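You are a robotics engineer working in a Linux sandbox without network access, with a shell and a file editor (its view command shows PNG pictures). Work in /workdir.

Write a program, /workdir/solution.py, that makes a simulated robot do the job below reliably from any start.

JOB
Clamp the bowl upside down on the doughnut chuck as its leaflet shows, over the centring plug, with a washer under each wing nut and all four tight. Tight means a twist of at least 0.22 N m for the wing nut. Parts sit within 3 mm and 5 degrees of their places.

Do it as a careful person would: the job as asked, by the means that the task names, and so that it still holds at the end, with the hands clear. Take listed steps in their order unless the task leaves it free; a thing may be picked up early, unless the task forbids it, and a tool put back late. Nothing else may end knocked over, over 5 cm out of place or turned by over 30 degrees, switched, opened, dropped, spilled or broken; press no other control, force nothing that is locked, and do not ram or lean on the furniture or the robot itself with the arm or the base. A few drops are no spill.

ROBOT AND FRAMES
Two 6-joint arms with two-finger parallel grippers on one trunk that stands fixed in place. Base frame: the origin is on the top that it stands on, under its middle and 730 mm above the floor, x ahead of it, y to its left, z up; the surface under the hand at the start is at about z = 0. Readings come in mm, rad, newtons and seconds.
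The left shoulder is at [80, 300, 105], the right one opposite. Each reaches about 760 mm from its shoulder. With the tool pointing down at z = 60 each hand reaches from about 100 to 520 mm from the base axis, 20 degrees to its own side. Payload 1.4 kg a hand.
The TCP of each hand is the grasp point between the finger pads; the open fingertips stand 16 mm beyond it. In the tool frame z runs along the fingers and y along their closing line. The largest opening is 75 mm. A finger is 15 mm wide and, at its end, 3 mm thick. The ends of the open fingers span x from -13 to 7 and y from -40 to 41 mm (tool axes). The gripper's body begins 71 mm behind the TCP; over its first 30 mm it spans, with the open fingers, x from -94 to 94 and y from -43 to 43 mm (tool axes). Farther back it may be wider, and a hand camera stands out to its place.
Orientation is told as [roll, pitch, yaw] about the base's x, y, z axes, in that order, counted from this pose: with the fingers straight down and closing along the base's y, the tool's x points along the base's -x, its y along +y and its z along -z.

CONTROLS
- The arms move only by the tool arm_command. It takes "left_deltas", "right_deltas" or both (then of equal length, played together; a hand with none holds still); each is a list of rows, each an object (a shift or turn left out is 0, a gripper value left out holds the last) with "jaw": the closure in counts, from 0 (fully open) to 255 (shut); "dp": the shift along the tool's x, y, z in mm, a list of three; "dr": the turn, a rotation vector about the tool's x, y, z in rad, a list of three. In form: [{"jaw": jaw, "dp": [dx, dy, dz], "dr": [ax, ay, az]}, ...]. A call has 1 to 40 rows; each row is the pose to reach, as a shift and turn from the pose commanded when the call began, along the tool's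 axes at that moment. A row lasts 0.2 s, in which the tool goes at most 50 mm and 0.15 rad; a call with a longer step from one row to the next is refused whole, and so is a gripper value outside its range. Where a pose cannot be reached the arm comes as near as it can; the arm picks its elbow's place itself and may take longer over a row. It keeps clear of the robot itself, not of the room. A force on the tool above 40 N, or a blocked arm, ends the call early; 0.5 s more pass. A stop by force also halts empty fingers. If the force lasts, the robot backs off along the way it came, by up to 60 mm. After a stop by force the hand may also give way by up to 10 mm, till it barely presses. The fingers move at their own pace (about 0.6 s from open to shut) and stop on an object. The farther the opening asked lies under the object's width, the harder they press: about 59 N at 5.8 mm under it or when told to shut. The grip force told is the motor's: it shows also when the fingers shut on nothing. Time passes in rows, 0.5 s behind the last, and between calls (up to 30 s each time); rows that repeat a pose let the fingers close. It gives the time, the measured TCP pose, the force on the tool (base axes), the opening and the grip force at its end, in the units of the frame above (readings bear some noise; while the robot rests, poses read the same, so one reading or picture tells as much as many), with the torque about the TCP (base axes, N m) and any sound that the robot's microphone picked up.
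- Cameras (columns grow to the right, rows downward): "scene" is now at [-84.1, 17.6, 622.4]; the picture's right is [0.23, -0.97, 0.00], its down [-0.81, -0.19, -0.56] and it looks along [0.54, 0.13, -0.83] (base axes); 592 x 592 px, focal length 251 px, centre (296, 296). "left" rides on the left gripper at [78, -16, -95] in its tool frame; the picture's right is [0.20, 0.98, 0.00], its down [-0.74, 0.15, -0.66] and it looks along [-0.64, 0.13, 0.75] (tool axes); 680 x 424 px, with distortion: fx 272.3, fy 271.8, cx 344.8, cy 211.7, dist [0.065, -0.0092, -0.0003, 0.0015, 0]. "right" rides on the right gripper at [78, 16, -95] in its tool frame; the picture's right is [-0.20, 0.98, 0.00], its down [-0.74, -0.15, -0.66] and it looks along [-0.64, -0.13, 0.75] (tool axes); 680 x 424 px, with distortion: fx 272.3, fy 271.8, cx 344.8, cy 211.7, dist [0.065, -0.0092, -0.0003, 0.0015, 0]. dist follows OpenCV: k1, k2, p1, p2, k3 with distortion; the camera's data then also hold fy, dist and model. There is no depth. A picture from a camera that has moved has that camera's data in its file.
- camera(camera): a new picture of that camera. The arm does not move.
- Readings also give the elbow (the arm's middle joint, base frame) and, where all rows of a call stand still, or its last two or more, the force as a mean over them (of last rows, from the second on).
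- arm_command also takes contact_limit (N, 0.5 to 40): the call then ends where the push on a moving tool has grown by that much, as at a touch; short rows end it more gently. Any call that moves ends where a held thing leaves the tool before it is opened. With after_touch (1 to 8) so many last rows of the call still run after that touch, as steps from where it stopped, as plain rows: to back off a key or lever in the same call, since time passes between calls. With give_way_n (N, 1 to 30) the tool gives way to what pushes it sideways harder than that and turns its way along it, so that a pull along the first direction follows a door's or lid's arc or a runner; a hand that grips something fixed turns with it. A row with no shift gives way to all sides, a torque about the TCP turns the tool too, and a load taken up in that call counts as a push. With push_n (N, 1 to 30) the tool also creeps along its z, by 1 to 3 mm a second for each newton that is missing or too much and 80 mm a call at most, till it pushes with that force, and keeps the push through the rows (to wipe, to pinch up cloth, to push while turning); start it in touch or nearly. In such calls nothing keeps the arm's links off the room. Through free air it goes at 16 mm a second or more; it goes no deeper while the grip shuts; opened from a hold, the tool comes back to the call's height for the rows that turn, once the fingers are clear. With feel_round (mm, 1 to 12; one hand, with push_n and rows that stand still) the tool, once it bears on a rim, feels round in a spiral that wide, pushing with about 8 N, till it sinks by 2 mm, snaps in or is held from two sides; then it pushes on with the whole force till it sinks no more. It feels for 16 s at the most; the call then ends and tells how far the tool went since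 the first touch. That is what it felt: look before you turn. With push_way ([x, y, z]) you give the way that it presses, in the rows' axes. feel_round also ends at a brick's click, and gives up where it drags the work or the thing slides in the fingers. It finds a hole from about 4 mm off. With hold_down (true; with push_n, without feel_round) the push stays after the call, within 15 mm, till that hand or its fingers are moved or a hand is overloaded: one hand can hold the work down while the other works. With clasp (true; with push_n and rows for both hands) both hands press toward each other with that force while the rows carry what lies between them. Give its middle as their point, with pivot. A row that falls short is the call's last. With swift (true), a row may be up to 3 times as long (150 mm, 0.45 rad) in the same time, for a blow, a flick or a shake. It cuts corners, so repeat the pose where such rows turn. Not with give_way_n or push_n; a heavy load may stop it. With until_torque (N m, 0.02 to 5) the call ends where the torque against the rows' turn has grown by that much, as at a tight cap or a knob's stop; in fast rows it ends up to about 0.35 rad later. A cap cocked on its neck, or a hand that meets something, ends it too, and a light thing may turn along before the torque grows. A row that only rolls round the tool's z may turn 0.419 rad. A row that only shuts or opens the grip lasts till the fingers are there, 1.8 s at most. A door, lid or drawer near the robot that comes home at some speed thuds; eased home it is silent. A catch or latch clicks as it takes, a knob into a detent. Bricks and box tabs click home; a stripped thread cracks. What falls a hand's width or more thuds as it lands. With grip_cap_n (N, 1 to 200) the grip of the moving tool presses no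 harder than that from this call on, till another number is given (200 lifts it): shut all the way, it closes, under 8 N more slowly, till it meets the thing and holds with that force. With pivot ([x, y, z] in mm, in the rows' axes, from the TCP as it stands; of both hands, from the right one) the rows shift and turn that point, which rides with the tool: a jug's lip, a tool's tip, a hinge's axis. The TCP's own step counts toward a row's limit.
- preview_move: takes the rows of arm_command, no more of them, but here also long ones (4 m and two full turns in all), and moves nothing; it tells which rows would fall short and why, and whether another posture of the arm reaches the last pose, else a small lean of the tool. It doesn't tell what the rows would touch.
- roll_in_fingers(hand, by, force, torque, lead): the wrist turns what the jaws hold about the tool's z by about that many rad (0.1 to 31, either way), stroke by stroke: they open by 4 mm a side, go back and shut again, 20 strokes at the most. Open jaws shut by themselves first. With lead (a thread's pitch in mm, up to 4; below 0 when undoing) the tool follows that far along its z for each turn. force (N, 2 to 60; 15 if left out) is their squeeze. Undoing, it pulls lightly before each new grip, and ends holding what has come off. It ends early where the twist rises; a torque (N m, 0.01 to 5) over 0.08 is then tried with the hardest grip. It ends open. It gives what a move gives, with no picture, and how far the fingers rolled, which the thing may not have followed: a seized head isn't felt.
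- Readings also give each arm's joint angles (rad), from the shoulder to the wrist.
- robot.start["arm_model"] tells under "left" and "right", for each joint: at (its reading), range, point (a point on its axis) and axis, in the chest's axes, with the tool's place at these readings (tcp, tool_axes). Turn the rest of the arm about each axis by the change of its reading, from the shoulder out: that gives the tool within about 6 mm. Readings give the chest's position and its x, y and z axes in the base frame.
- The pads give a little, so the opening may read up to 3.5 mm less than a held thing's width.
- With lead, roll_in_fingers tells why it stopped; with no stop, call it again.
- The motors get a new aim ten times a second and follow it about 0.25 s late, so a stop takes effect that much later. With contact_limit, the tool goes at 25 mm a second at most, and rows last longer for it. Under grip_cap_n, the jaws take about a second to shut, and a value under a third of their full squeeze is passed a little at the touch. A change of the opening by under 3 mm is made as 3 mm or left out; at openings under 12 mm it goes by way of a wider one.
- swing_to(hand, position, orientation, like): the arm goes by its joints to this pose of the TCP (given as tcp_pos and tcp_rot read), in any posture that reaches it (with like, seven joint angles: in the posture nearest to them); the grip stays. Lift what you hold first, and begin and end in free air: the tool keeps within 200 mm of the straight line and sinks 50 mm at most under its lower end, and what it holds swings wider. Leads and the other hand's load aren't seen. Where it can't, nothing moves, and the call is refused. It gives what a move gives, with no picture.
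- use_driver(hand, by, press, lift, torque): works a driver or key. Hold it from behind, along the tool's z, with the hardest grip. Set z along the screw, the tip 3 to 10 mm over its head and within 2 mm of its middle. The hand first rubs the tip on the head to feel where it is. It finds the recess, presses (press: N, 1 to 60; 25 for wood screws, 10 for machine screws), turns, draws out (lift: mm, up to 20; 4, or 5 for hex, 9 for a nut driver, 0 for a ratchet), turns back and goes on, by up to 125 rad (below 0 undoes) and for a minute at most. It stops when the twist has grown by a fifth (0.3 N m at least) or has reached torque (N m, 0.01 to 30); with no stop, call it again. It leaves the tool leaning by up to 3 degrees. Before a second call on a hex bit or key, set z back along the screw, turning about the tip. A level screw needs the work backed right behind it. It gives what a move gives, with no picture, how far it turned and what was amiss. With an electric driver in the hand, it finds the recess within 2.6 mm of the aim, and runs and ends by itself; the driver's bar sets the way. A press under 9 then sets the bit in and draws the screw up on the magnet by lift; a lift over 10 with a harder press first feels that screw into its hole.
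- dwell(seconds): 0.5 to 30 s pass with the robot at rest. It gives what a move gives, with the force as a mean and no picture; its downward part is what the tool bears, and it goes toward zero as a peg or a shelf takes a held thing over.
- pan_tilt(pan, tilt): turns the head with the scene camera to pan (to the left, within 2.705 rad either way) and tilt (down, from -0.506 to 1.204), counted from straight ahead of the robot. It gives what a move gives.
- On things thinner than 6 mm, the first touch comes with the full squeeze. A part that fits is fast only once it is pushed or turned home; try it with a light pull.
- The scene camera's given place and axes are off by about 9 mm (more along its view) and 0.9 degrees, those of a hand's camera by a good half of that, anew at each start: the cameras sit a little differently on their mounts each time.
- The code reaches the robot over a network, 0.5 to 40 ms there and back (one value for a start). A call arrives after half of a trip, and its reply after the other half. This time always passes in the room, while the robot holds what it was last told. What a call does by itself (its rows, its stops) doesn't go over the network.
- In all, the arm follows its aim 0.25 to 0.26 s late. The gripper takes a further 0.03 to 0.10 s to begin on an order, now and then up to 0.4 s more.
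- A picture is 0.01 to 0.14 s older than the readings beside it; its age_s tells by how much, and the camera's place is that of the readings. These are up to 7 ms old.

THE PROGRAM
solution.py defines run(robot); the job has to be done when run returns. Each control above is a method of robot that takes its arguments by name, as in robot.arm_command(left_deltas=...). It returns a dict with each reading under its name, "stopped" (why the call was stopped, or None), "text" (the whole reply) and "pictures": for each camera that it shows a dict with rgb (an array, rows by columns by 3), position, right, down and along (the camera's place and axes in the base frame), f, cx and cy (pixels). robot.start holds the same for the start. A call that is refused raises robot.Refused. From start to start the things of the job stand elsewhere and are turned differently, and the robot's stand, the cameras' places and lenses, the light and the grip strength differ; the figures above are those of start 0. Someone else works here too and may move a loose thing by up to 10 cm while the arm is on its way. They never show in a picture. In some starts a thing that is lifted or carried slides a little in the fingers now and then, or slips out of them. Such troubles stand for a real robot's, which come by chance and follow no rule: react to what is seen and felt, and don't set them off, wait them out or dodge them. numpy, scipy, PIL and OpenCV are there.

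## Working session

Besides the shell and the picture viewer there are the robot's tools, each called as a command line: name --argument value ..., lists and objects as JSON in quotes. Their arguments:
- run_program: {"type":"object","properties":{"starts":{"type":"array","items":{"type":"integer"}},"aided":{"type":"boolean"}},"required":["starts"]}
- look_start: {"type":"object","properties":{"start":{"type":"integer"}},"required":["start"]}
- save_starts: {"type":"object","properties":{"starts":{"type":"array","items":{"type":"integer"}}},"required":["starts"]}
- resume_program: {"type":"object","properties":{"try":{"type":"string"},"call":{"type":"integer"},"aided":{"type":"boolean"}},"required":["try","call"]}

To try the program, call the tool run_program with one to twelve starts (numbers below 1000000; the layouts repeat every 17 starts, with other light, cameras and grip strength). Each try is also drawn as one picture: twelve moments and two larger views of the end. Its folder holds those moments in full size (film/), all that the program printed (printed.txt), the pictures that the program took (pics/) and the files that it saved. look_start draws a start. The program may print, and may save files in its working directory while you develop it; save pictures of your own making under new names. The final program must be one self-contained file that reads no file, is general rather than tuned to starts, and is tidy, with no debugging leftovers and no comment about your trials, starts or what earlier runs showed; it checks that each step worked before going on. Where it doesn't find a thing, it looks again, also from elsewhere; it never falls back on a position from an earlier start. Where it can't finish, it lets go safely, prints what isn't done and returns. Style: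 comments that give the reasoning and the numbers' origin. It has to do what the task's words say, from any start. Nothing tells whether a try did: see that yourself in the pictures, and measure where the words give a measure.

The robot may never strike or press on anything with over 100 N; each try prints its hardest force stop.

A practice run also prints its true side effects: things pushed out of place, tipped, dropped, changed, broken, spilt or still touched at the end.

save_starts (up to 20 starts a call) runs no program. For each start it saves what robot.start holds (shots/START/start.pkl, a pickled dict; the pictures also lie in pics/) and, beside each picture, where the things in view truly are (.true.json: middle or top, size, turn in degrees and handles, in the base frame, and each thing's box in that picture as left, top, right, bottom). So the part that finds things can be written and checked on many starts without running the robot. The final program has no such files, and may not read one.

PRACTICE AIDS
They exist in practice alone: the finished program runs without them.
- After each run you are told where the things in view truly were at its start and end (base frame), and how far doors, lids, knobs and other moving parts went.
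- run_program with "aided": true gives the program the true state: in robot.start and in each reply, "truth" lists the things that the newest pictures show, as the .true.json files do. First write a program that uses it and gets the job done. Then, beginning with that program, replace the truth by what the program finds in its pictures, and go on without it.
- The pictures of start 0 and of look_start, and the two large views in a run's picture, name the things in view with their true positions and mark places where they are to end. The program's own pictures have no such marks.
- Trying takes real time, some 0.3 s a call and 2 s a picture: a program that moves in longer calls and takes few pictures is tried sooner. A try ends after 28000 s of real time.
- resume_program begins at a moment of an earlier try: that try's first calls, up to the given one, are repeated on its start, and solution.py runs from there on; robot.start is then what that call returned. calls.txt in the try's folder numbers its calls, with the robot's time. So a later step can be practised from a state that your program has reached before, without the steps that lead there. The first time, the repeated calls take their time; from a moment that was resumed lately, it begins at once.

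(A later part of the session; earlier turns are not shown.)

```bash
cd /workdir; cat src/n_nuts.py
```

```text
# ---------------------------------------------------------------- the nuts

OVER_NUTS = OVER_STUDS + 12
# The job asks for 0.22 N m. The wrist's own friction reads as 0.1, so this is about 0.4 on the nut.
TIGHT = 0.5
# A nut can be held with the hand turned on by so many strides from the grip across the wing tips. From 5 to 7
# the pads lie on the boss, and at 7 a wing lies on a pad as well, so that nothing can slip. At 8 and 9 the
# closing fingers push the nut on until it lies as at 7, which is rough for a nut that is nearly tight.
# These are the costs, in strides.
HOLDS = np.tile([14, np.inf, np.inf, np.inf, np.inf, 7, 5, 0, 9, 12, np.inf, np.inf], 2)
PUSHED = np.maximum(np.arange(24) % 12 - 7, 0)
SLIPS = np.tile([0, 0, 0, 0, 0, 2, 1, 0, 0, 0, 0, 0], 2)  # strides for which pads on the boss slip round a tight nut
# The tool's poses for that, by lean. Fingers that lie nearly level have to reach past the axis, or the boss squeezes out.
TURNING = shift(y=np.clip(LEANS / 10 - 4.5, 0, 3.5)) @ FROM_ABOVE
# The opening that takes in the wings at each turn. Less than the widest is used only where there is no room for that.
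WINGS_ACROSS = SPAN * np.abs(np.cos(STRIDE * np.arange(24))) + 14
OPENINGS = (GRIPS[NUT].opening, 34)
FLICKED = 20 * DEG  # where a flick leaves a wing, counted from the hand's heading
SHOVE = 30.0        # less a seventh for the joints' friction, and on a wing 12 mm from the axis, this is 0.31 N m
SHOVED = 8.0        # how far past the axis a shove goes; beyond that the fingers slide off the wing

# A push on the wings with the shut fingertips: the tool's poses over the nut's foot, with the hand heading along x,
# the force by which each is led, the poses between which it stays, whether it meets a wing or not, and a cost.
Flick = collections.namedtuple("Flick", "poses forces bounds cost")


def steep_flick(lean):
    """It pushes a nut on by half a turn, first across its near side, then along its left.

    The wing slips off after about 16 mm, but its 0.05 N m bend the soft arm by 25 mm or more, less so along
    the fingers, and each push goes on beyond that. The more the hand leans, the more often it misses.
    """
    across, along = 43 + 14 * np.sin(lean * DEG) ** 2, 19 + 24 * np.cos(lean * DEG)
    way = [(8, 12, 17), (-10, -21, 17), (-10, -21, 4), (-10, -21, 0), *np.linspace((-10, -21, 0), (-10, across - 20, 0), 5),
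           (-7, across - 9, 0), (-2, across, 0), (-2, across, 0), (-20, 30, 0), (-21, 16, 0), (-19, 16, 0),
           (-8, 16, 0), (8, 16, 0), (along, 7, 4)]
    poses = shift(*np.transpose(way)) @ shift(-13 * np.cos(lean * DEG), 0, 9) @ pinch(lean, 0)
    return Flick(poses, np.zeros((len(way), 3)), poses[[3, 10, -5, -2, -1]], 0.5 * max(lean - 35, 0))


def poking(lean, roll):
    """The tool's pose when the shut fingers' end, so far as it lies at a wing's height, has its right front at the origin.

    Rolled about the fingers, a hand that leans far has its camera beside it, clear of the ring.
    """
    T = pointing(0, lean * DEG) @ rot(Z, roll * DEG)
    end = apply(T, np.linspace(FINGERTIPS[:2], FINGERTIPS[2:], 13).reshape(-1, 3))
    end = end[end[:, Z] < end[:, Z].min() + 10.6]
    return shift(-end[:, X].max(), -end[:, Y].min(), 9 - end[:, Z].min()) @ T


def flat_flick(lean, roll):
    """The same for a far stud. The fingers slide off the wing halfway along, so a third push draws it round the far side.

    The rows hold x, y, z and the force along x and y. A force lifts fingers that meet nothing, so it sets in late.
    """
    way = np.array([(12, -3, 12, 0, 0), (6, -7, 19, 0, 0), (-10, -32, 17, 0, 0), (-10, -32, 4, 0, 0), (-10, -32, 0, 0, 0),
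                    (-10, -19, 0, 0, 1), (-10, -13, 0, 0, 3), (-10, -5, 0, 0, 4.5), (-10, 3, 0, 0, 5), (-8, 5, 0, 0, 5), (-8, 5, 0, 0, 5),
                    (-20, 23, 0, 0, 0), (-22, 6, 0, 0, 0), (-20, 6, 0, 0, 0), (-15, 9, 0, 0, 0), (-8, 9, 0, 0, 0), (-3, 9, 0, 0, 0),
                    (2, 9, 0, 1.5, 0), (7, 9, 0, 2.5, -0.5), (11, 8, 0, 3, -1), (13, 7, 0, 3, -1.5), (13, 7, 0, 3, -1.5),
                    (8, 8, 14, 0, 0), (-6, 10, 14, 0, 0), (-8, 10, 2, 0, 0), (-4, 10, 0, 0, 0), (5, 10, 0, 0, 0), (10, 9, 0, 0.5, -0.5),
                    (13, 6, 0, 1, -2), (15, 2, 0, 1, -4), (16, -5, 0, 0.5, -4.5), (16, -5, 0, 0.5, -4.5)])
    bounds = [(-10, -32, 0), (-10, 40, 0), (-22, 6, 0), (16, 2, 0), (10, -32, 5)]
    return Flick(shift(*way[:, :3].T) @ poking(lean, roll), np.pad(way[:, 3:], [(0, 0), (0, 1)]),
                 shift(*np.transpose(bounds)) @ poking(lean, roll), 0)


FLAT_POKES = list(itertools.product(range(46, 71, 4), (-60, 60, 75)))
FLICKS = [steep_flick(lean) for lean in LEANS if 10 < lean < 75] + [flat_flick(*poke) for poke in FLAT_POKES]
POKES = np.array([poking(*poke) for poke in FLAT_POKES + [(lean, 0) for lean in LEANS if lean > 45]])


def screwed(pose, angle):
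    """A nut's pose after so many rad clockwise."""
    return pose @ rot(Z, -angle) @ shift(z=-PITCH * angle / (2 * np.pi))


class Clamping(Job):
    """Starts the nuts, spins them down with a fingertip, and tightens them stroke by stroke."""

    def nut_on(self, at):
        for nut in self.all_of(NUT):
            if np.linalg.norm((place(inv(self.chuck.pose) @ nut.pose) - at)[:2]) < 5 and nut.pose[Z, 3] > HOME[NUT] - 5:
                nut.done = True
                return nut
        return None

    def on_stud(self, at, pose):
        """The pose on that stud's axis with the same height and heading."""
        return shift(*apply(self.chuck.pose, [at])[0, :2], pose[Z, 3]) @ rot(Z, heading(pose[:3, X]))

    def turn(self, arm, pose, angle, **options):
        """Turn the tool about a nut's axis, and return the nut's pose after that."""
        way = screwed(pose, np.linspace(0, angle, int(abs(angle) / 0.13) + 2)[1:])
        arm.follow(arm.posture(way @ inv(arm.hold)), point=place(arm.hold), **options)
        return way[-1]

    def start_nut(self, at):
        """Set a nut on a stud and turn it under a light push, until a pull shows that the thread has taken it."""
        arm = self.take(NUT, at)
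        for attempt in range(5):
            target = self.aim(arm, at)
            costs = self.table(NUT, Stop(shift(z=RELEASE[NUT]) @ target @ FINELY_ROUND, 6, 0), inv(arm.hold)[None])
            angle = STRIDE * np.clip(free_strides(costs)[self.number(arm), 1, 0] / 3, 1.5, 6)
            try:
                self.lower(arm, target, STUD_TOP - 5)
                self.rub(arm, target, (0.5 + 0.2 * attempt, 0.15))
                pose = shift(z=self.height(arm, target) - 1) @ target
                pose = self.turn(arm, pose, angle, force=-PRESS * UP)
                # A loose nut follows this pull by 8 mm or more; on the thread, the wrist gives 3 at most.
                height = self.height(arm, target)
                arm.follow(arm.posture(shift(z=5) @ arm.pose), force=4 * UP, point=place(arm.hold))
                if self.height(arm, target) < height + 5:
                    arm.glide(pose @ inv(arm.hold), stride=3)
                    break
            except Setback:
                # It may be on the thread by now, so it must not be carried off. A look will tell.
                pose = self.on_stud(at, arm.pose @ arm.hold)
                break
            arm.glide(shift(z=14) @ pose @ inv(arm.hold))
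        else:
            raise Setback("the wing nut does not take the thread")
        self.let_go(arm, GRIPS[NUT].opening, OVER_NUTS - pose[Z, 3])
        nut = self.enter(NUT, pose, (1, 1, 2, 0.02, 0.02, 0.15))
        self.look(arm)
        if not self.check(nut):
            raise Setback("the wing nut has not stayed on its stud")

    def spin(self, nut, at, halves):
        """Flick a nut on by so many half turns."""
        foot = shift(*place(self.on_stud(at, nut.pose)))
        tools = shift(z=-PITCH * halves / 2) @ foot @ FINELY_ROUND[:, None, None] @ np.array([flick.bounds for flick in FLICKS])
        costs = [self.costs(arm, tools, 17, 0, nut).max(axis=-1) + [flick.cost for flick in FLICKS] + parked(arm)
                 for arm in self.arms.values()]
        if np.isinf(costs).all():
            raise Setback("no hand can spin the wing nut")
        number, turn, k = np.unravel_index(np.argmin(costs), np.shape(costs))
        arm, foot, flick = list(self.arms.values())[number], foot @ FINELY_ROUND[turn], FLICKS[k]
        self.approach(arm, foot @ flick.bounds[0], 20, 0)
        foot = shift(*self.misjudged(self.look(arm), place(foot))) @ foot
        # One flick in five misses, and at times all do, so only a look can tell how far the nut has got.
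        doubt = np.hypot(self.calibration.doubt(nut, Z), 0.3 + 0.25 * halves)
        self.revise(nut, self.on_stud(at, shift(z=-0.4 * PITCH * halves) @ foot @ rot(Z, FLICKED)), (0.5, 0.5, doubt, 0.01, 0.01, 0.7))
        forces = flick.forces @ foot[:3, :3].T
        for done in range(halves):
            way = arm.posture(shift(z=-0.4 * PITCH * done) @ foot @ flick.poses)
            arm.follow(way[:-3], force=forces[:-3], point=(0, 0, TIP))
            with contextlib.suppress(Stopped):
                arm.follow(way[-3:], force=forces[-3:], point=(0, 0, TIP), contact_limit=25)
        arm.follow(way[0])
        self.approach(arm, foot @ flick.bounds[0], 20)
        self.look(arm)

    def way_to_shove(self, nut, pose):
        """The arm, its tool's first pose, the nut's foot as the hand heads, the wing's angle there, and the force per newton ahead.

        The arm bears a hard push only in the one direction in which it is stiff, so that has to be nearly square to the wing.
        """
        wings = np.tile(np.arange(70, 151, 5), 2) * DEG
        feet = pose @ rot(Z, np.repeat([0, np.pi], len(wings) // 2) - wings)
        lines, backs = np.maximum(SPAN / 2 * np.sin(wings) - 5, 7), SPAN / 2 * np.minimum(np.cos(wings), 0) - 7
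        starts, ends = ((feet @ shift(x, lines))[:, None] @ POKES for x in (backs, SHOVED))
        options = []
        for arm in self.arms.values():
            costs = self.costs(arm, starts, 17, 0, nut) + self.costs(arm, ends, 17, 0, nut) + 8 * np.abs(wings[:, None] - 100 * DEG)
            for k, poke in np.argwhere(np.isfinite(costs)):
                J, way = jacobian(arm.side, arm.posture(ends[k, poke]), (0, 0, TIP))[:3], feet[k, :3, X]
                per_mm = np.linalg.solve(J / STIFFNESS @ J.T, 1e3 * way)
                force = per_mm / (per_mm @ way)
                # A command that leads by more than 85 mm ends the call as blocked.
                if SHOVE / (per_mm @ way) < 70:
                    options.append((costs[k, poke] + 25 * np.sum((force - way) ** 2), arm, starts[k, poke], feet[k], wings[k], force))
        if not options:
            raise Setback("no hand can turn the wing nut on")
        return min(options, key=lambda option: option[0])[1:]

    def shove(self, nut, at):
        """Push a wing on along the shut fingers, harder as it resists. Returns how far it went and whether it is tight."""
        pose, tips = self.on_stud(at, nut.pose), (0, 0, TIP)
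        arm, start, foot, wing, force = self.way_to_shove(nut, pose)
        way, (back, line, _) = foot[:3, X], apply(inv(foot) @ start, FINGERTIPS).T
        self.approach(arm, start, 17, 0)
        start = shift(*self.misjudged(self.look(arm), place(pose))) @ start
        arm.glide(start, stride=6)
        arm.settle(start, tips, within=1.5, height=1.5, angle=0.03, tries=4)
        gone, aside, push, stays = 0.0, 0.0, 0.0, False
        try:
            while back.max() + gone < SHOVED and not (stays and push >= SHOVE):
                push += 5 * stays
                arm.follow(arm.posture(shift(*(gone + 3) * way) @ start), force=push * force, point=tips)
                before, (gone, aside, _) = gone, (apply(arm.pose, [tips]) - apply(start, [tips]))[0] @ foot[:3, :3]
                stays = gone < before + 2
            tight = stays and push >= SHOVE
        except Stopped:
            # The robot stops at a reading of 40 N, of which the joints' friction makes up to 15 in this direction.
            tight = push >= 25
        arm.follow(arm.posture(shift(*(gone - 5) * way) @ start))
        self.rise(arm, 17)
        # The wrist bends by 0.1 mm a newton more than its readings tell.
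        angle = max(wing - np.arctan2(line.min() + aside, back.max() + gone - 0.1 * push), 0)
        self.revise(nut, screwed(pose, angle), (0.5, 0.5, 0.5, 0.01, 0.01, 0.3))
        self.look(arm)
        return angle, tight and line.min() + aside > 10

    def ways_to_turn(self, nut, pose, opening):
        """Costs, free strides and merits of holding a nut, each by arm, turn of the hand and lean."""
        costs = np.array([self.costs(arm, pose @ ROUND[:, None] @ TURNING, OVER_NUTS - pose[Z, 3], opening, nut)
                          for arm in self.arms.values()])
        strides = free_strides(costs)
        costs[:, WINGS_ACROSS > opening] = np.inf
        merits = np.minimum(strides + PUSHED[:, None], 12) - costs - HOLDS[:, None]
        return costs, strides, np.where(strides > SLIPS[:, None], merits, -np.inf)

    def reach_nut(self, nut, at, opening):
        """Bring open fingers round a nut from above. Returns the arm, the nut's pose as it meets it, and the way to hold it."""
        for _ in range(3):
            pose = self.on_stud(at, nut.pose)
            merits = self.ways_to_turn(nut, pose, opening)[2]
            if np.isinf(merits.max()):
                raise Setback("the wing nut does not lie as expected")
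            number, turn, lean = np.unravel_index(np.argmax(merits), merits.shape)
            arm = list(self.arms.values())[number]
            self.approach(arm, pose @ ROUND[turn] @ TURNING[lean], OVER_NUTS - pose[Z, 3], opening)
            shot = self.look(arm)
            if abs(heading((inv(pose) @ nut.pose)[:3, X])) < 0.12:
                break
        pose = shift(*self.misjudged(shot, place(pose)) + (nut.pose - pose)[Z, 3] * UP) @ pose
        arm.hold = inv(ROUND[turn] @ TURNING[lean])
        arm.glide(pose @ inv(arm.hold), stride=6)
        arm.settle(pose @ inv(arm.hold), (0, 0, TIP), within=1.5, height=1.5, angle=0.03, tries=3)
        return arm, pose, turn, lean

    def swing_back(self, arm, nut, pose, turn, lean):
        """Turn the open fingers back for the next stroke, unless coming anew from above gains much. Returns the hand's new turn."""
        costs, _, merits = self.ways_to_turn(nut, pose, arm.opening)
        turns = (turn - np.arange(16)) % 24
        free = np.cumprod(np.isfinite(costs[self.number(arm), turns[1:], lean]))
        options = np.where(np.r_[1, free], merits[self.number(arm), turns, lean], -np.inf)
        back = np.argmax(options)
        if options[back] <= merits.max() - 4:
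            return None
        self.turn(arm, pose, -back * STRIDE)
        return turns[back]

    def stroke(self, arm, pose, angle):
        """Turn a nut that is held. Returns its pose, how far it went and whether it is tight."""
        # Against a tight nut the twist grows by 0.06 N m a degree, and by a third of that as a nut comes to bear.
        done, step = 0.0, 4 * DEG
        while done < angle - 1e-6:
            step = min(step, angle - done)
            pose, done = self.turn(arm, pose, step), done + step
            if arm.width < BOSS - 3:
                raise Setback("the fingers have slipped off the wing nut")
            # Both measures are noisy, and the joints' lag reads a little higher than the motors' torque.
            twist = min(arm.twist, -arm.exerted(place(arm.hold))[3] - 0.07)
            if twist > TIGHT or arm.twist > 2 * TIGHT:
                return pose, done, True
            step = min(2 * step, 20 * DEG) if twist < 0.2 else 4 * DEG
        return pose, done, False

    def wind(self, nut, at, opening, angle=np.pi):
        """Take hold of a nut and turn it, stroke after stroke. Returns how far it went and whether it is tight."""
        arm, pose, turn, lean = self.reach_nut(nut, at, opening)
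        start, doubt, done = pose, 1.0, 0.0
        try:
            while turn is not None:
                strides = self.ways_to_turn(nut, pose, opening)[1][self.number(arm), turn, lean]
                width = arm.shut(55)
                if width < BOSS - 3 or (width > SPAN - 3) != (turn % 12 == 0):
                    raise Setback(f"the fingers closed to {width:.0f} mm on the wing nut")
                pose, done, turn = screwed(pose, PUSHED[turn] * STRIDE), done + PUSHED[turn] * STRIDE, turn - PUSHED[turn]
                arm.hold = inv(ROUND[turn] @ TURNING[lean])
                pose, part, tight = self.stroke(arm, pose, np.clip(angle - done, 0.05, max(strides, 1) * STRIDE))
                arm.open(opening)
                if tight:
                    # Under that twist the wrist gives, and pads on the boss slip until a wing catches.
                    lost = 0.08 + STRIDE * SLIPS[turn]
                    pose, part = screwed(pose, -lost), part - lost
                done += part
                turn = None if tight or done > angle - 1e-6 else self.swing_back(arm, nut, pose, turn, lean)
            doubt = 0.4 if BOSS + 4 < width < SPAN - 3 or LEANS[lean] > 45 else 0.15
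        finally:
            self.revise(nut, self.on_stud(at, nut.pose @ inv(start) @ pose), (0.5, 0.5, 0.4 + doubt / 2, 0.01, 0.01, doubt))
        self.rise(arm, OVER_NUTS - pose[Z, 3])
        self.look(arm)
        return done, tight

    def run_down(self, at):
        """Put a nut on a stud and spin it down to just over its washer. The ring rocks on the bowl, so none may go first."""
        if self.nut_on(at) is None:
            self.look_in_place(NUT, at)
        for count in range(10):
            if self.nut_on(at) is None:
                self.start_nut(at)
            nut = self.nut_on(at)
            # Its height hardly shows from above, so it may take looks from more sides.
            for sights in (1, 2, 3):
                if nut is None or ((sights == 1 or self.calibration.doubt(nut, Z) > 0.8) and not self.check(nut, sights)):
                    raise Setback("the wing nut is not on its stud")
            # It may meet its washer early where the opposite nut has tipped the ring.
            left = nut.pose[Z, 3] - HOME[NUT]
            if left < 0.8 + 0.2 * count:
                return
            self.spin(nut, at, int(np.clip(2 * (left - 0.2) / PITCH, 1, 12)))
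        raise Setback("the wing nut does not go down")

    def fit_nuts(self):
        """The stud that is hardest to get at comes first, while no other nut stands in the hand's way."""
        for at in sorted(STUDS, key=lambda at: -self.goal_costs(NUT, at).min()):
            self.persist(self.run_down, at)

    def pull_up(self, at):
        """Turn a nut on by half a turn at most. Returns how far it went and whether it is tight."""
        if self.nut_on(at) is None:
            self.run_down(at)
        nut = self.nut_on(at)
        if not self.check(nut, max(len(nut.sights) + (self.calibration.doubt(nut, ABOUT_Z) > 0.2), 1)):
            raise Setback("the wing nut is not on its stud")
        for opening in OPENINGS:
            if self.ways_to_turn(nut, self.on_stud(at, nut.pose), opening)[2].max() > -np.inf:
                return self.wind(nut, at, opening)
        # At the edge of the arms' reach there are headings at which no hand can hold it.
        return self.shove(nut, at)

    def tighten(self):
        """Crosswise and a little at a time. A nut that goes on eases its neighbours, so those are then tried again."""
        due, firm = [], []
        for _ in range(80):
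            due = due or [STUDS[k] for k in (0, 2, 1, 3) if STUDS[k] not in firm]
            if not due:
                return
            at = due.pop(0)
            angle, tight = self.persist(self.pull_up, at)
            if angle > 20 * DEG or not tight:
                firm = []
            (firm if tight else due).append(at)
        raise Setback("the wing nuts do not get tight")
```

```bash
cd /workdir; cat src/a_base.py src/d_arm.py
```

```text
"""Clamp a bowl on a doughnut chuck: plug, bowl, ring, four washers, four wing nuts.

Lengths are in mm, angles in rad, forces in N; a pose is a 4x4 matrix in the robot's base frame.
"""
import collections
import contextlib
import functools
import itertools
import re

import cv2
import numpy as np
from scipy.linalg import block_diag
from scipy.ndimage import median_filter, uniform_filter
from scipy.spatial import ConvexHull
from scipy.spatial.transform import Rotation

DEG = np.pi / 180
X, Y, Z = 0, 1, 2
UP = np.array([0.0, 0.0, 1.0])


class Setback(Exception):
    """A step did not work out; it can be tried again after a fresh look."""


class Defeat(Exception):
    """A step has failed too often to be tried again."""


class Stopped(Setback):
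    """The controller has ended a move early."""


# ---------------------------------------------------------------- poses

def unit(v):
    return v / np.maximum(np.linalg.norm(v, axis=-1, keepdims=True), 1e-12)


def wrap(angle, period=2 * np.pi):
    return (angle + period / 2) % period - period / 2


def rot(axis, angle):
    """Turn about a coordinate axis; an array of angles gives an array of poses."""
    i, j = (axis + 1) % 3, (axis + 2) % 3
    T = np.zeros(np.shape(angle) + (4, 4))
    T[..., axis, axis] = T[..., 3, 3] = 1
    T[..., i, i] = T[..., j, j] = np.cos(angle)
    T[..., j, i] = np.sin(angle)
    T[..., i, j] = -T[..., j, i]
    return T


def shift(x=0.0, y=0.0, z=0.0):
    T = np.zeros(np.broadcast(x, y, z).shape + (4, 4)) + np.eye(4)
    T[..., 0, 3], T[..., 1, 3], T[..., 2, 3] = x, y, z
    return T


def nudge(step):
    """Pose of a step [shift, rotation vector]."""
    step = np.asarray(step, float)
    T = shift(step[..., 0], step[..., 1], step[..., 2])
    T[..., :3, :3] = Rotation.from_rotvec(step[..., 3:].reshape(-1, 3)).as_matrix().reshape(T[..., :3, :3].shape)
    return T


def step_of(T):
    """Inverse of nudge."""
    turn = Rotation.from_matrix(T[..., :3, :3].reshape(-1, 3, 3)).as_rotvec()
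    return np.concatenate([T[..., :3, 3], turn.reshape(T[..., :3, 3].shape)], axis=-1)


def gap(A, B):
    """Shift and turn that take A to B, along the base's axes."""
    return np.r_[B[:3, 3] - A[:3, 3], Rotation.from_matrix(B[:3, :3] @ A[:3, :3].T).as_rotvec()]


def moved(T, step):
    """T after such a shift and turn."""
    out = nudge(step) @ T
    out[:3, 3] = T[:3, 3] + step[:3]
    return out


def inv(T):
    return np.linalg.inv(T)


def place(T):
    return T[..., :3, 3]


def apply(T, points):
    return np.asarray(points, float) @ np.swapaxes(T[..., :3, :3], -1, -2) + T[..., None, :3, 3]


def heading(v):
    return np.arctan2(v[..., 1], v[..., 0])


def tilt_of(T):
    return np.arccos(np.clip(T[..., 2, 2], -1, 1))


def level(T):
    """The upright pose with the same place and heading."""
    return shift(*place(T)) @ rot(Z, heading(T[:3, X]))


def between(A, B, count):
    """Poses on the straight way from A (left out) to B."""
    step = step_of(inv(A) @ B)
    return A @ nudge(np.linspace(0, 1, count + 1)[1:, None] * step)


def pointing(yaw, lean=0.0, side=0.0):
    """Tool axes: fingers down, then leaning outward along the yaw, and sideways."""
    return rot(Z, yaw) @ rot(Y, -np.asarray(lean)) @ rot(X, side) @ rot(Y, np.pi)


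# ---------------------------------------------------------------- kinematics

# Link offsets, joint axes and ranges as robot.start["arm_model"] gives them, with all six
# angles counted the same way on both arms.
LINKS = [((0, 0, 0), Z), ((20, 0, 0), Y), ((0, 0, 264), Y), ((-60, 0, 245), Y), ((0, 0, 74), X), ((0, 0, 0), Z)]
FLANGE_TO_TCP = shift(44, 0, 166.3)
SHOULDER = {"left": shift(60, 300, 105), "right": shift(60, -300, 105)}
UPPER_ARM, FOREARM, ELBOW_BEND = 264.0, np.hypot(60, 245), np.arctan2(60, 245)
# The first joint is kept to the half in front; the elbow is kept off the stretched arm.
LOWEST = np.array([-2.5, -1.536, ELBOW_BEND + 0.12, -1.536, -1.536, -2.059])
HIGHEST = np.array([2.5, 2.059, 3.054, 1.536, 1.536, 2.059])


def frames(side, q):
    """Poses of the six links and, last, of the TCP; q may be an array of postures."""
    T, out = SHOULDER[side], []
    for j, (offset, axis) in enumerate(LINKS):
        T = T @ shift(*offset) @ rot(axis, q[..., j])
        out.append(T)
    return np.stack(out + [T @ FLANGE_TO_TCP], axis=-3)


def forward(side, q):
    return frames(side, q)[..., 6, :, :]


def inverse(side, T):
    """Joint angles for tool poses, elbow up; NaN beyond reach."""
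    W = inv(SHOULDER[side]) @ T @ inv(FLANGE_TO_TCP)
    q0 = heading(place(W))
    W = rot(Z, -q0) @ W
    pitch = np.arctan2(W[..., 0, 2], W[..., 2, 2]) % (2 * np.pi)
    q4 = -np.arcsin(np.clip(W[..., 1, 2], -1, 1))
    q5 = np.arctan2(W[..., 1, 0], W[..., 1, 1])
    r = W[..., 0, 3] - 20 - 74 * np.sin(pitch)
    z = W[..., 2, 3] - 74 * np.cos(pitch)
    cosine = (r * r + z * z - UPPER_ARM ** 2 - FOREARM ** 2) / (2 * UPPER_ARM * FOREARM)
    bend = np.arccos(np.where(np.abs(cosine) <= 1, cosine, np.nan))
    q1 = np.arctan2(r, z) - np.arctan2(FOREARM * np.sin(bend), UPPER_ARM + FOREARM * np.cos(bend))
    q2 = bend + ELBOW_BEND
    return np.stack([q0, q1, q2, pitch - q1 - q2, q4, q5], axis=-1)


def joint_axes(F):
    return np.stack([F[..., j, :3, axis] for j, (_, axis) in enumerate(LINKS)], axis=-2)


def jacobian(side, q, point=(0, 0, 0)):
    """Motion [shift, turn] of a point that rides with the tool, per joint."""
    F = frames(side, q)
    axes = joint_axes(F)
    return np.vstack([np.cross(axes, apply(F[6], [point]) - place(F[:6])).T, axes.T])


def room_left(q):
    """How far the nearest joint is from its end; negative beyond reach."""
    return np.nan_to_num(np.minimum(q - LOWEST, HIGHEST - q).min(axis=-1), nan=-1.0)


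# Rough link masses (kg) with their link and centre. They only shape the sag; its size is fitted.
MASSES = [(1.2, 1, (0, 0, 132)), (1.0, 2, (-30, 0, 122)), (0.4, 3, (0, 0, 37)), (0.35, 4, (0, 0, 15)),
          (0.7, 5, (4, 0, 76))]


def weight_torque(side, q):
    """What the arm's own weight asks of each joint, in N m."""
    F = frames(side, q)
    axes, torque = joint_axes(F), np.zeros(np.shape(q))
    for mass, link, centre in MASSES:
        lever = apply(F[..., link, :, :], [centre]) - place(F[..., :link + 1, :, :])
        torque[..., :link + 1] += (axes[..., :link + 1, :] * np.cross(lever, -9.81e-3 * mass * UP)).sum(-1)
    return torque


# ---------------------------------------------------------------- the arms

# The servos act like springs (N m per rad: torque read over distance from the command), and a
# joint comes to rest about DRAG short of its command, and by DRAG_PER_LOAD more for each N m that it bears.
STIFFNESS = np.array([80.0, 80, 80, 10, 10, 10])
DRAG = np.array([3.2, 2.3, 2.5, 5, 6, 6]) * 1e-3
DRAG_PER_LOAD = np.array([0, 1, 1, 2.5, 0, 0]) * 1e-3
OPEN = 75.0
DOWNWARD = np.diag([-1.0, 1, -1])  # the tool's axes from which its orientation is counted

# What is fitted anew for each arm: joint offsets, sag per N m of weight, the first joint's backlash,
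# the seat of the arm and that of its camera. Guesses and spreads are those of calibrations by camera.
OFFSETS, SAG, SLACK, SEAT, MOUNT = slice(0, 6), slice(6, 10), 10, slice(11, 17), slice(17, 23)
ARM_GUESS = np.r_[0, 0.007, 0, 0, 0, 0, 5e-4, 6e-4, 0.009, 0.016, -0.002, 0, 0, 0, 0, -0.0145, 0, np.zeros(6)]
ARM_SPREAD = np.r_[0.008, 0.008, 0.01, 0.04, 0.03, 0.045, 4e-4, 4e-4, 0.004, 0.004, 0.001,
                   3, 3, 3, 0.005, 0.006, 1e-5, 4, 3.5, 6, 0.007, 0.007, 0.007]
# The hand is read within millimetres even where the wrist is degrees off, so the seat makes up for
# what the wrist's offsets do to the TCP in a common posture.
WRIST_LEVERS = jacobian("left", np.array([0, 0.44, 1.33, 1.37, 0, 0]))[:3] * [0, 0, 0, 1, 1, 1]


def joint_errors(side, errors, q, slack):
    """True joint angles less the read ones."""
    out = errors[..., OFFSETS] + np.zeros(np.shape(q))
    out[..., 1:5] += errors[..., SAG] * weight_torque(side, q)[..., 1:5]
    out[..., 0] += errors[..., SLACK] * slack
    return out


def seat(side, errors):
    step = errors[..., SEAT].copy()
    step[..., :3] -= errors[..., OFFSETS] @ WRIST_LEVERS.T
    return SHOULDER[side] @ nudge(step) @ inv(SHOULDER[side])


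def true_tool(side, errors, q, slack):
    return seat(side, errors) @ forward(side, q + joint_errors(side, errors, q, slack))


class Arm:
    """One arm: its readings, its fitted errors, and moves in true coordinates."""

    def __init__(self, robot, side):
        self.robot, self.side, self.other = robot, side, None
        self.errors = ARM_GUESS.copy()
        self.slack = 0.0          # which side of its backlash the first joint lies on, -1 to 1
        self.opening = OPEN       # as last asked for
        self.held = None          # the kind of thing in the fingers ...
        self.hold = None          # ... its pose in the tool's frame ...
        self.held_width = 0.0     # ... and what the fingers read on it
        self.unlucky = []         # postures in which the present step has met a setback
        self.read(robot.start)
        self.aim = self.q.copy()  # the posture last commanded ...
        self.adrift = False       # ... which is known only roughly after a stop or a shortfall
        self.mount = inv(forward(side, self.q)) @ camera_pose(robot.start["pictures"][side])

    def read(self, reply):
        """Take in a reply. Angles read in steps of 0.1 degree, the TCP finer, so they are merged."""
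        side = self.side
        a = np.array(reply[side + "_joint angles"], float)
        mirror = -1 if side == "left" else 1
        q = np.array([mirror * a[0], a[1], a[3], a[4], mirror * (a[5] - np.pi / 2), mirror * a[6]])
        told = shift(*reply[side + "_tcp_pos"])
        told[:3, :3] = Rotation.from_euler("xyz", reply[side + "_tcp_rot"]).as_matrix() @ DOWNWARD
        weight = 1 / np.repeat([0.1, 6e-4], 3)
        J = jacobian(side, q) * weight[:, None]
        self.q = q + np.linalg.solve(J.T @ J + np.eye(6) / 8e-4 ** 2, J.T @ (gap(forward(side, q), told) * weight))
        self.width = reply[side + "_gripper_width"]
        self.squeeze = reply[side + "_finger_force"]
        self.force, self.twist = np.array(reply[side + "_wrist_force"]), reply[side + "_moment"][Z]

    @property
    def pose(self):
        return true_tool(self.side, self.errors, self.q, self.slack)

    def posture(self, T):
        """The readings at which the tool is truly at T."""
        q = inverse(self.side, inv(seat(self.side, self.errors)) @ T)
        return q - joint_errors(self.side, self.errors, q, 0)

    def links(self, q):
        return seat(self.side, self.errors) @ frames(self.side, q + joint_errors(self.side, self.errors, q, 0))

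    def drag(self, q):
        return DRAG + DRAG_PER_LOAD * np.abs(weight_torque(self.side, q))

    def strain(self, q, force=(0, 0, 0), point=(0, 0, 0), torque=(0, 0, 0)):
        """How far the command must lead to carry the load and to exert a force and torque."""
        need = jacobian(self.side, q, point).T @ np.r_[np.multiply(force, 1e-3), torque]
        if self.held is not None:
            need += jacobian(self.side, q, place(self.hold))[Z] * 9.81e-3 * GRIPS[self.held].mass
        return need / STIFFNESS

    def exerted(self, point=(0, 0, 0)):
        """Force at a point of the tool, and torque about the upright, that explain the joints' lag."""
        lag, drag = self.aim - self.q - self.strain(self.q), self.drag(self.q)
        J = jacobian(self.side, self.q, point)[[0, 1, 2, 5]].T * [1e-3, 1e-3, 1e-3, 1]
        return np.linalg.lstsq(J / (STIFFNESS * drag)[:, None], lag / drag, rcond=None)[0]

    def play(self, postures, opening=None, pace=1.0, **options):
        """Command postures one after the other, in as many rows and calls as the limits ask for."""
        rows, at = [], self.aim
        for q in np.clip(postures, LOWEST + 0.005, HIGHEST - 0.005):
            for count in itertools.count(1):
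                way = np.linspace(at, q, count + 1)
                T = forward(self.side, way)
                steps = np.linalg.norm(step_of(inv(T[:-1]) @ T[1:]).reshape(-1, 2, 3), axis=2)
                if (steps < np.multiply(pace, (46, 0.14))).all():
                    break
            rows.extend(way[1:])
            at = q
        for first in range(0, len(rows), 40):
            part = np.array(rows[first:first + 40])
            steps = step_of(inv(forward(self.side, self.aim)) @ forward(self.side, part))
            deltas = [{"dp": s[:3].tolist(), "dr": s[3:].tolist()} for s in steps]
            if opening is not None:
                deltas[0]["jaw"] = int(round(255 * (1 - opening / OPEN)))
                self.opening = opening
            before = self.q
            reply = self.robot.arm_command(**{self.side + "_deltas": deltas}, **options)
            self.read(reply)
            self.aim = part[-1]
            trail = self.q[0] - np.r_[before[0], part[:, 0]]
            far = trail[np.abs(trail) > 0.015]
            self.slack = np.sign(far[-1]) if far.size else np.clip(self.slack + trail[0] / 0.002, -1, 1)
            alarm = re.search(r"row (\d+).*left the tool", reply["stopped"] or "")
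            short = "out of reach" in reply["text"]
            if reply["stopped"]:
                # A stop sets the command of both arms to where they are, but one that has been pushing then springs back.
                self.other.read(reply)
                self.aim, self.other.aim, self.adrift = self.q.copy(), self.other.q.copy(), True
            elif short:
                short = np.linalg.norm(place(forward(self.side, self.aim) - forward(self.side, self.q))) > 20
                self.rest()
            # A knock on a held thing can pass for its loss; the fingers tell whether it is still there.
            if alarm and (self.held is None or abs(self.width - self.held_width) < 1):
                return self.play(np.reshape(rows[first + int(alarm[1]):], (-1, 6)), pace=pace, **options)
            if reply["stopped"] or short:
                raise Stopped(f"the {self.side} arm stopped short ({reply['stopped'] or 'out of reach'})")

    def rest(self):
        """Command the posture that the arm has. Rows count from the last command, so that must be known."""
        self.adrift, q = True, self.q + self.strain(self.q)
        T, mirror = forward(self.side, q), -1 if self.side == "left" else 1
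        with contextlib.suppress(self.robot.Refused):
            self.read(self.robot.swing_to(
                hand=self.side, position=place(T).tolist(),
                orientation=Rotation.from_matrix(T[:3, :3] @ DOWNWARD).as_euler("xyz").tolist(),
                like=[mirror * q[0], q[1], 0, q[2], q[3], mirror * q[4] + np.pi / 2, mirror * q[5]]))
            self.aim, self.adrift = q, False

    def follow(self, postures, force=(0, 0, 0), point=(0, 0, 0), **options):
        """Go through postures, leading each joint by its drag, its load and a force (or one for each posture)."""
        postures = np.atleast_2d(postures)
        if np.isnan(postures).any():
            raise Setback(f"out of the {self.side} arm's reach")
        aims, at = [], self.q
        for q, push in zip(postures, np.broadcast_to(force, (len(postures), 3))):
            aims.append(q + self.drag(q) * np.clip((q - at) / 0.004, -1, 1) + self.strain(q, push, point))
            at = q
        self.play(aims, **options)

    def glide(self, T, stride=10.0, **options):
        """Go straight to T, so many mm a row."""
        step = step_of(inv(self.pose) @ T)
        count = int(max(np.linalg.norm(step[:3]) / stride, np.linalg.norm(step[3:]) / 0.12)) + 1
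        self.follow(self.posture(between(self.pose, T, count)), **options)

    def settle(self, T, point=(0, 0, 0), within=0.6, height=1.2, angle=0.015, tries=12):
        """Bring a point of the tool to its place in T, in free air.

        The joints stick and then slip by about 5 mrad, so small corrections cannot be shared out
        among all six. Each try moves only the set of joints that promises the smallest miss.
        """
        weight = 1 / np.array([within, within, height, angle, angle, angle])
        extra = np.zeros(6)
        for attempt in range(tries + 1):
            q = self.q
            miss = gap(self.pose @ shift(*point), T @ shift(*point)) * weight
            if attempt == tries or (np.linalg.norm(miss[:3]) < 1 and np.linalg.norm(miss[3:]) < 1.5):
                # A miss that stays that large points to a command that is not what it is thought to be.
                self.adrift |= np.linalg.norm(miss[:3] / weight[:3]) > 3
                return
            J, options = jacobian(self.side, q, point) * weight[:, None], []
            for chosen in list(itertools.product((False, True), repeat=6))[1:]:
                move = np.linalg.lstsq(J * chosen, miss, rcond=None)[0]
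                move = np.sign(move) * np.maximum(np.abs(move), 0.0035) * chosen
                options.append((np.sum((miss - J @ move) ** 2) + np.sum((0.0015 * J * chosen) ** 2), move))
            move = min(options, key=lambda o: o[0])[1]
            extra = np.where(move * extra > 0, extra, 0)
            self.play([q + move + 0.8 * self.drag(q) * np.sign(move) + extra + self.strain(q)])
            extra = np.where(np.abs(self.q - q) > 0.002, 0, extra + 0.002 * np.sign(move))

    def shut(self, force):
        """Close on what is between the fingers; a capped grip takes about a second."""
        self.play([self.aim] * 6, opening=0, grip_cap_n=force)
        return self.width

    def open(self, opening):
        """Open the fingers; a wrist that is wound up is eased first, or it would spring."""
        self.held = None
        if np.abs(self.aim - self.q).max() > 0.03:
            self.play([self.q])
        self.play([self.aim] * 2, opening=opening)
```

```bash
cd /workdir; cat src/j_survey.py src/o_run.py
```

```text
# ---------------------------------------------------------------- knowing where everything is

# In the order in which they hide each other least.
STOCK = {LEAFLET: 1, RING: 1, CHUCK: 1, BOARD: 1, BOWL: 1, PLUG: 1, REST: 1, WASHER: 4, NUT: 4}
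SPOTS = np.array([(x, y, 0) for x in range(-50, 900, 50) for y in range(-750, 751, 50)], float)


class Survey(Lookout):
    """Keeps the list of things true: sights them in every picture, and searches for those that are missing."""

    def __init__(self, robot):
        super().__init__(robot)
        self.leads = []                   # (merit, kind, pose) of what may be a missing thing
        self.seen = np.zeros(len(SPOTS))  # how well each spot of the bench has been searched
        self.lost_at = {}                 # where a kind was last known to be
        self.decoys = []                  # where something looked like a missing thing from one side only

    def enter(self, kind, pose, spread):
        self.things.append(Thing(kind, pose, spread))
        self.calibration.enter(self.things[-1])
        return self.things[-1]

    def revise(self, thing, pose, spread):
        """Note that a thing has been moved to a pose."""
        thing.pose, thing.guess, thing.spread, thing.sights = pose, pose, np.array(spread), []
        self.calibration.enter(thing)

    def renew(self, thing):
        """Enter a thing anew, as one that may have been nudged since it was seen."""
        self.things.remove(thing)
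        return self.enter(thing.kind, thing.pose, (2.5, 2.5, 0.6, 0.03, 0.03, 0.1 if thing.kind.turns else 1e-3))

    def lose(self, thing):
        if thing in self.things:
            self.things.remove(thing)
            self.note_loss(thing.kind, thing.middle)

    def note_loss(self, kind, point):
        self.lost_at[kind] = point * [1, 1, 0]
        self.seen[:] = 0

    def missing(self, kind):
        return STOCK[kind] - len(self.all_of(kind)) - sum(arm.held is kind for arm in self.arms.values())

    def record(self, shot, thing, fit):
        shot.fits[thing] = fit
        self.calibration.add(shot.eye, thing.kind, thing, fit)
        thing.misses = 0
        if shot.eye.name != "scene":
            thing.sights.append(unit(thing.middle - place(self.camera(shot))))

    def adopt(self, shot, kind, fit):
        """Enter a thing that was spotted, as resting on a level surface."""
        pose = self.camera(shot) @ fit.pose
        if kind.give is FLAT:
            pose = level(pose)
            pose[Z, 3] = self.floor_under(place(pose))
        thing = self.enter(kind, pose, kind.spread(40, 1.0))
        self.record(shot, thing, fit)
        self.calibration.adjust()
        return thing

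    def sight(self, shot, thing):
        """Fit a known thing near where it should show. Bare bench gives a support near 0.1, clutter 0.3."""
        kind, blockers = thing.kind, self.blockers(shot, thing)
        guess, spread = self.calibration.expect(shot.eye, kind, thing.pose, thing)
        distance = np.linalg.norm(apply(guess, [kind.shape.middle]))
        shown = shot.view.trace(kind.shape, guess, blockers, 60)[-1]
        if distance > (300 if kind.small else 1000 if shot.eye.name == "scene" else 650) or shown < (0.35 if kind.small else 0.2):
            return
        doubt = np.sqrt(np.trace(spread[:3, :3]))
        fit = shot.view.locate(kind, [guess], spread, blockers, self.rng, tries=4 if doubt > 2 else 2)
        if kind is NUT and thing.done and shown > 0.7:
            fit = self.sight_wings(shot, thing, fit, guess, spread, blockers)
        if fit and fit.merit > (0.28 if kind is NUT and doubt < 4 else 0.42):
            self.record(shot, thing, fit)
            if doubt > 4:
                self.calibration.adjust()
        elif shown > 0.75 and distance < 450:
            thing.misses += 1

    def sight_wings(self, shot, nut, fit, guess, spread, blockers):
        """A nut's boss alone passes for a sighting, but its true heading beats a false one by about 0.14. Returns the best fit."""
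        spread = spread + block_diag(np.zeros((3, 3)), 0.15 ** 2 * np.outer(guess[:3, Z], guess[:3, Z]))
        other = shot.view.locate(NUT, guess @ NUT.headings(22.5 * DEG)[1:], spread, blockers, self.rng, tries=3)
        if other is None or other.merit < max(0.35, fit.merit + 0.07 if fit else 0):
            return fit
        self.revise(nut, nut.pose @ rot(Z, heading((inv(guess) @ other.pose)[:3, X])), (0.5, 0.5, 0.8, 0.01, 0.01, 0.15))
        return other

    def look(self, arm=None):
        """Take a picture and learn from it where things are, where they have gone, and where to look for them."""
        shot = self.shoot(arm)
        for thing in sorted(self.things, key=lambda thing: (thing.kind.small, -len(thing.sights))):
            self.sight(shot, thing)
            if thing.misses >= 3 and not (thing.done or thing.kind.small or thing.kind in (CHUCK, LEAFLET)):
                self.lose(thing)
        if shot.fits:
            self.calibration.adjust(1)
        return shot

    def note_leads(self, shot, kinds):
        for kind in kinds:
            if self.missing(kind) > 0:
                self.leads += [(fit.merit, kind, self.camera(shot) @ fit.pose) for fit in self.spot_anywhere(shot, kind)]

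    def look_at(self, target, distances, unlike=()):
        """Look at a point with a hand's camera: from high above, where bare metal shows bright, but unlike earlier sights."""
        for farther in (1, 1.4, 2):
            options = []
            for arm in self.arms.values():
                if arm.held is None:
                    q, sight = self.viewpoints(arm, target, np.multiply(distances, farther), 45)
                    alike = np.max(sight @ np.reshape([*unlike, UP], (-1, 3)).T, axis=1, initial=-1)
                    cost = (np.arccos(-sight[:, Z]) + 1.5 * np.maximum(0.5 - np.arccos(alike.clip(-1, 1)), 0)
                            + 0.04 * np.linalg.norm(q - arm.q, axis=1))
                    options += [(cost[k], arm, q[k]) for k in np.argsort(cost)[:1]]
            if options:
                _, arm, q = min(options, key=lambda option: option[0])
                self.travel(arm, q, opening=OPEN, margin=35)
                return self.look(arm)
        return None

    def look_closely(self, kind, pose, unlike=()):
        return self.look_at(apply(pose, [kind.shape.middle])[0], (175, 215) if kind.small else (230, 300), unlike)

    def check(self, thing, sights=1):
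        """Look at a thing until it has been seen so often; lose it if three pictures do not show it."""
        tried = list(thing.sights)
        for _ in range(sights + 2):
            if len(thing.sights) >= sights or thing not in self.things:
                break
            shot = self.look_closely(thing.kind, thing.pose, tried)
            if shot:
                tried.append(unit(thing.middle - place(self.camera(shot))))
        if not thing.sights:
            self.lose(thing)
        return thing in self.things

    def search_further(self, kind):
        """Look at the part of the bench that is likeliest to hold the kind and has been searched least."""
        known = np.array([thing.middle for thing in self.things])
        near = self.lost_at.get(kind, np.median(known, axis=0))
        reach = np.min([np.linalg.norm(SPOTS - place(T), axis=1) for T in SHOULDER.values()], axis=0)
        likely = np.exp(-np.linalg.norm(SPOTS - near, axis=1) / 250) * (reach < 780) * (distance_to(self.obstacles(top=False), SPOTS) > 0)
        apart = np.linalg.norm(SPOTS[:, None] - SPOTS, axis=2)
        best = np.argmax(np.exp(-(apart / 110) ** 2) @ (likely * np.exp(-self.seen)))
        shot = self.look_at(SPOTS[best], (260, 330))
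        self.seen += np.exp(-(apart[best] / 80) ** 2)
        return shot

    def note_searched(self, shot):
        points = apply(inv(self.camera(shot)), SPOTS)
        shown = shot.view.in_sight(points, self.blockers(shot), border=20)
        self.seen += 3 * shown * (self.camera(shot)[Z, 3] / np.linalg.norm(points, axis=1)) ** 8

    def spot_anywhere(self, shot, kind):
        """A nut may lie on the peg board, and what has been lost may have fallen on anything."""
        fits = self.spot(shot, kind)
        for thing in self.things:
            if (kind in self.lost_at or (kind, thing.kind) == (NUT, BOARD)) and thing.kind in FLOORS and thing in shot.fits:
                floor = thing.pose[Z, 3] + FLOORS[thing.kind]
                fits += [fit for fit in self.spot(shot, kind, floor)
                         if abs(self.floor_under(place(self.camera(shot) @ fit.pose)) - floor) < 1]
        return sorted(fits, key=lambda fit: -fit.merit)

    def find(self, kind):
        """Search for one more thing of a kind: follow the best lead, or else look where no picture has looked."""
        for _ in range(24):
            self.leads = [(merit, k, pose) for merit, k, pose in self.leads if merit > (0.33 if k is NUT else 0.45)
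                          and all(np.linalg.norm(place(pose) - thing.middle) > 1.3 * k.shape.radius for thing in self.all_of(k))]
            mine = [lead for lead in self.leads if lead[1] is kind]
            if mine:
                pose = max(mine, key=lambda lead: lead[0])[2]
                shot = self.look_closely(kind, pose)
            else:
                shot = self.search_further(kind)
            found = []
            if shot:
                self.note_searched(shot)
                self.note_leads(shot, [other for other in (BOARD, BOWL, PLUG, REST) if other is not kind])
                for fit in self.spot_anywhere(shot, kind):
                    at = self.camera(shot) @ fit.pose
                    if fit.merit > (0.45 if kind is NUT else 0.58) and np.linalg.norm(place(fit.pose)) < (270 if kind.small else 450):
                        taken = [thing.middle for thing in self.all_of(kind)] + self.decoys
                        if self.missing(kind) > 0 and all(np.linalg.norm(place(at) - point) > kind.shape.radius for point in taken):
                            found.append(self.adopt(shot, kind, fit))
                    else:
                        self.leads.append((fit.merit, kind, at))
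            for thing in found:
                if kind.small and self.check(thing, 2) and len(thing.sights) < 2:
                    self.things.remove(thing)
                    self.decoys.append(thing.middle)
            if mine:
                self.leads = [lead for lead in self.leads if lead[1] is not kind or np.linalg.norm(place(lead[2] - pose)) > 25]
            if self.missing(kind) <= 0:
                return
        self.decoys = []
        raise Setback(f"no {kind.name} to be found")

    def take_stock(self):
        """See to it that all things of the job are known."""
        for kind in (RING, CHUCK, BOARD, BOWL, PLUG, WASHER, NUT):
            if kind is WASHER and self.missing(kind) > 0:
                self.look_at_pegs()
            if self.missing(kind) > 0:
                self.find(kind)

    def look_at_pegs(self):
        """Which pegs hold washers? The board may have been moved, so it is all looked at afresh."""
        board = self.all_of(BOARD)[0]
        self.things = [thing for thing in self.things if thing is not board and not
                       (thing.kind is WASHER and abs(thing.pose[Z, 3] - PEG_SHOULDER) < 3)]
        if not self.check(self.enter(BOARD, board.pose, BOARD.spread(10, 0.1)), 2):
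            self.find(BOARD)
        for _ in range(2):
            board, tried = self.all_of(BOARD)[0], []
            hoped = [self.enter(WASHER, board.pose @ shift(x, y, PEG_SHOULDER), (1.5, 1.5, 0.5, 0.02, 0.02, 1e-3)) for x, y, _ in PEGS]
            for washer in hoped * 2:
                if not washer.sights and washer.misses < 2:
                    shot = self.look_closely(WASHER, washer.pose, tried)
                    tried += [unit(washer.middle - place(self.camera(shot)))] if shot else []
            self.things = [thing for thing in self.things if thing.sights or thing not in hoped]
            if any(washer.sights for washer in hoped) or board not in self.things:
                return
            # The pegs hardly show against the wood, so the board may have been taken the wrong way round.
            self.revise(board, board.pose @ rot(Z, np.pi), BOARD.spread(2, 0.02))

    def overview(self):
        """Find the large things with the head's camera, before and after the arms have made way."""
        shots = [self.develop(self.robot.start["pictures"]["scene"], None)]
        for arm in self.arms.values():
            arm.follow([np.r_[arm.q[0], PARKED[1:]], PARKED])
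        for pans in ((0.45, -0.45), (0, 0.9, -0.9)):
            for pan in pans:
                self.robot.pan_tilt(pan=pan, tilt=0.95)
                shots.append(self.shoot())
            for kind, enough in ((LEAFLET, 0.42), (RING, 0.6), (CHUCK, 0.55), (BOARD, 0.6), (BOWL, 0.6), (PLUG, 0.65), (REST, 0.55)):
                if self.missing(kind):
                    fits = [(fit, shot) for shot in shots for fit in self.spot(shot, kind, count=4)]
                    fits.sort(key=lambda pair: -pair[0].merit)
                    self.leads += [(fit.merit, kind, self.camera(shot) @ fit.pose) for fit, shot in fits]
                    if fits and fits[0][0].merit > enough:
                        thing = self.adopt(fits[0][1], kind, fits[0][0])
                        for shot in shots:
                            if thing not in shot.fits:
                                self.sight(shot, thing)
            if not (self.missing(LEAFLET) or self.missing(CHUCK)):
                return
        raise Setback("the chuck and its leaflet are not to be seen")

    def calibrate(self, arm):
        """Look at the large things nearest to the arm from postures as unlike each other as can be."""
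        postures = [arm.q]
        for count, rank in enumerate((0, 0, 1, 1, 2, 0, 1)):
            large = sorted((thing for thing in self.things if thing.kind in (CHUCK, RING, BOARD, BOWL, PLUG)),
                           key=lambda thing: np.linalg.norm(thing.middle - place(SHOULDER[arm.side])))
            for farther in (1, 1.4, 2):
                q, _ = self.viewpoints(arm, large[rank % len(large)].middle, np.multiply((230, 320), farther), 50)
                if len(q) > 5:
                    novelty = np.linalg.norm(q[:, None] - postures, axis=2).min(axis=1)
                    postures.append(q[np.argmax(novelty) if count else np.argmin(novelty)])
                    self.travel(arm, postures[-1], opening=30 if count == 1 else OPEN, margin=50)
                    shot = self.look(arm)
                    if count > 2:
                        self.note_leads(shot, (RING, BOARD, BOWL, PLUG, REST, NUT))
                    break


# ---------------------------------------------------------------- seeing it through

class Worker(Clamping):
    def free_hands(self):
        """After a setback: put down what is still held, and lift the open fingers clear."""
        for arm in self.arms.values():
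            if self.holding(arm):
                self.set_aside(arm)
            elif not parked(arm):
                if arm.held is not None:
                    self.note_loss(arm.held, place(arm.pose @ arm.hold))
                self.let_go(arm, min(arm.width + 12, OPEN), 25)

    def persist(self, step, *arguments):
        """Do a step, and begin it anew after each setback."""
        for arm in self.arms.values():
            arm.unlucky = []
        for count in range(8):
            try:
                if count:
                    self.free_hands()
                return step(*arguments)
            except (Setback, self.robot.Refused, np.linalg.LinAlgError) as setback:
                reason = setback
                for arm in self.arms.values():
                    arm.unlucky.append(arm.q)
        raise Defeat(reason)

    def withdraw(self):
        for arm in self.arms.values():
            self.park(arm)

    def steps(self):
        """What is to be done, in the leaflet's order."""
        return ([("finding the chuck", self.overview)]
                + [(f"calibrating the {side} arm", self.calibrate, arm) for side, arm in self.arms.items()]
                + [(f"fitting the {kind.name}", self.seat, kind) for kind in (PLUG, BOWL, RING)]
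                + [(f"fitting washer {k}", self.seat, WASHER, at) for k, at in enumerate(STUDS, 1)]
                + [("fitting the wing nuts", self.fit_nuts), ("tightening the wing nuts", self.tighten),
                   ("taking the hands away", self.withdraw)])


def run(robot):
    worker = Worker(robot)
    steps = worker.steps()
    try:
        while steps:
            worker.persist(*steps[0][1:])
            steps.pop(0)
        print("The bowl is clamped and all four wing nuts are tight.")
    except Exception as reason:  # whatever it is, the hands must still be freed
        print(f"Stopped: {reason}. Not done: {', '.join(step[0] for step in steps)}.")
        for step in (worker.free_hands, worker.withdraw):
                worker.persist(step)
```

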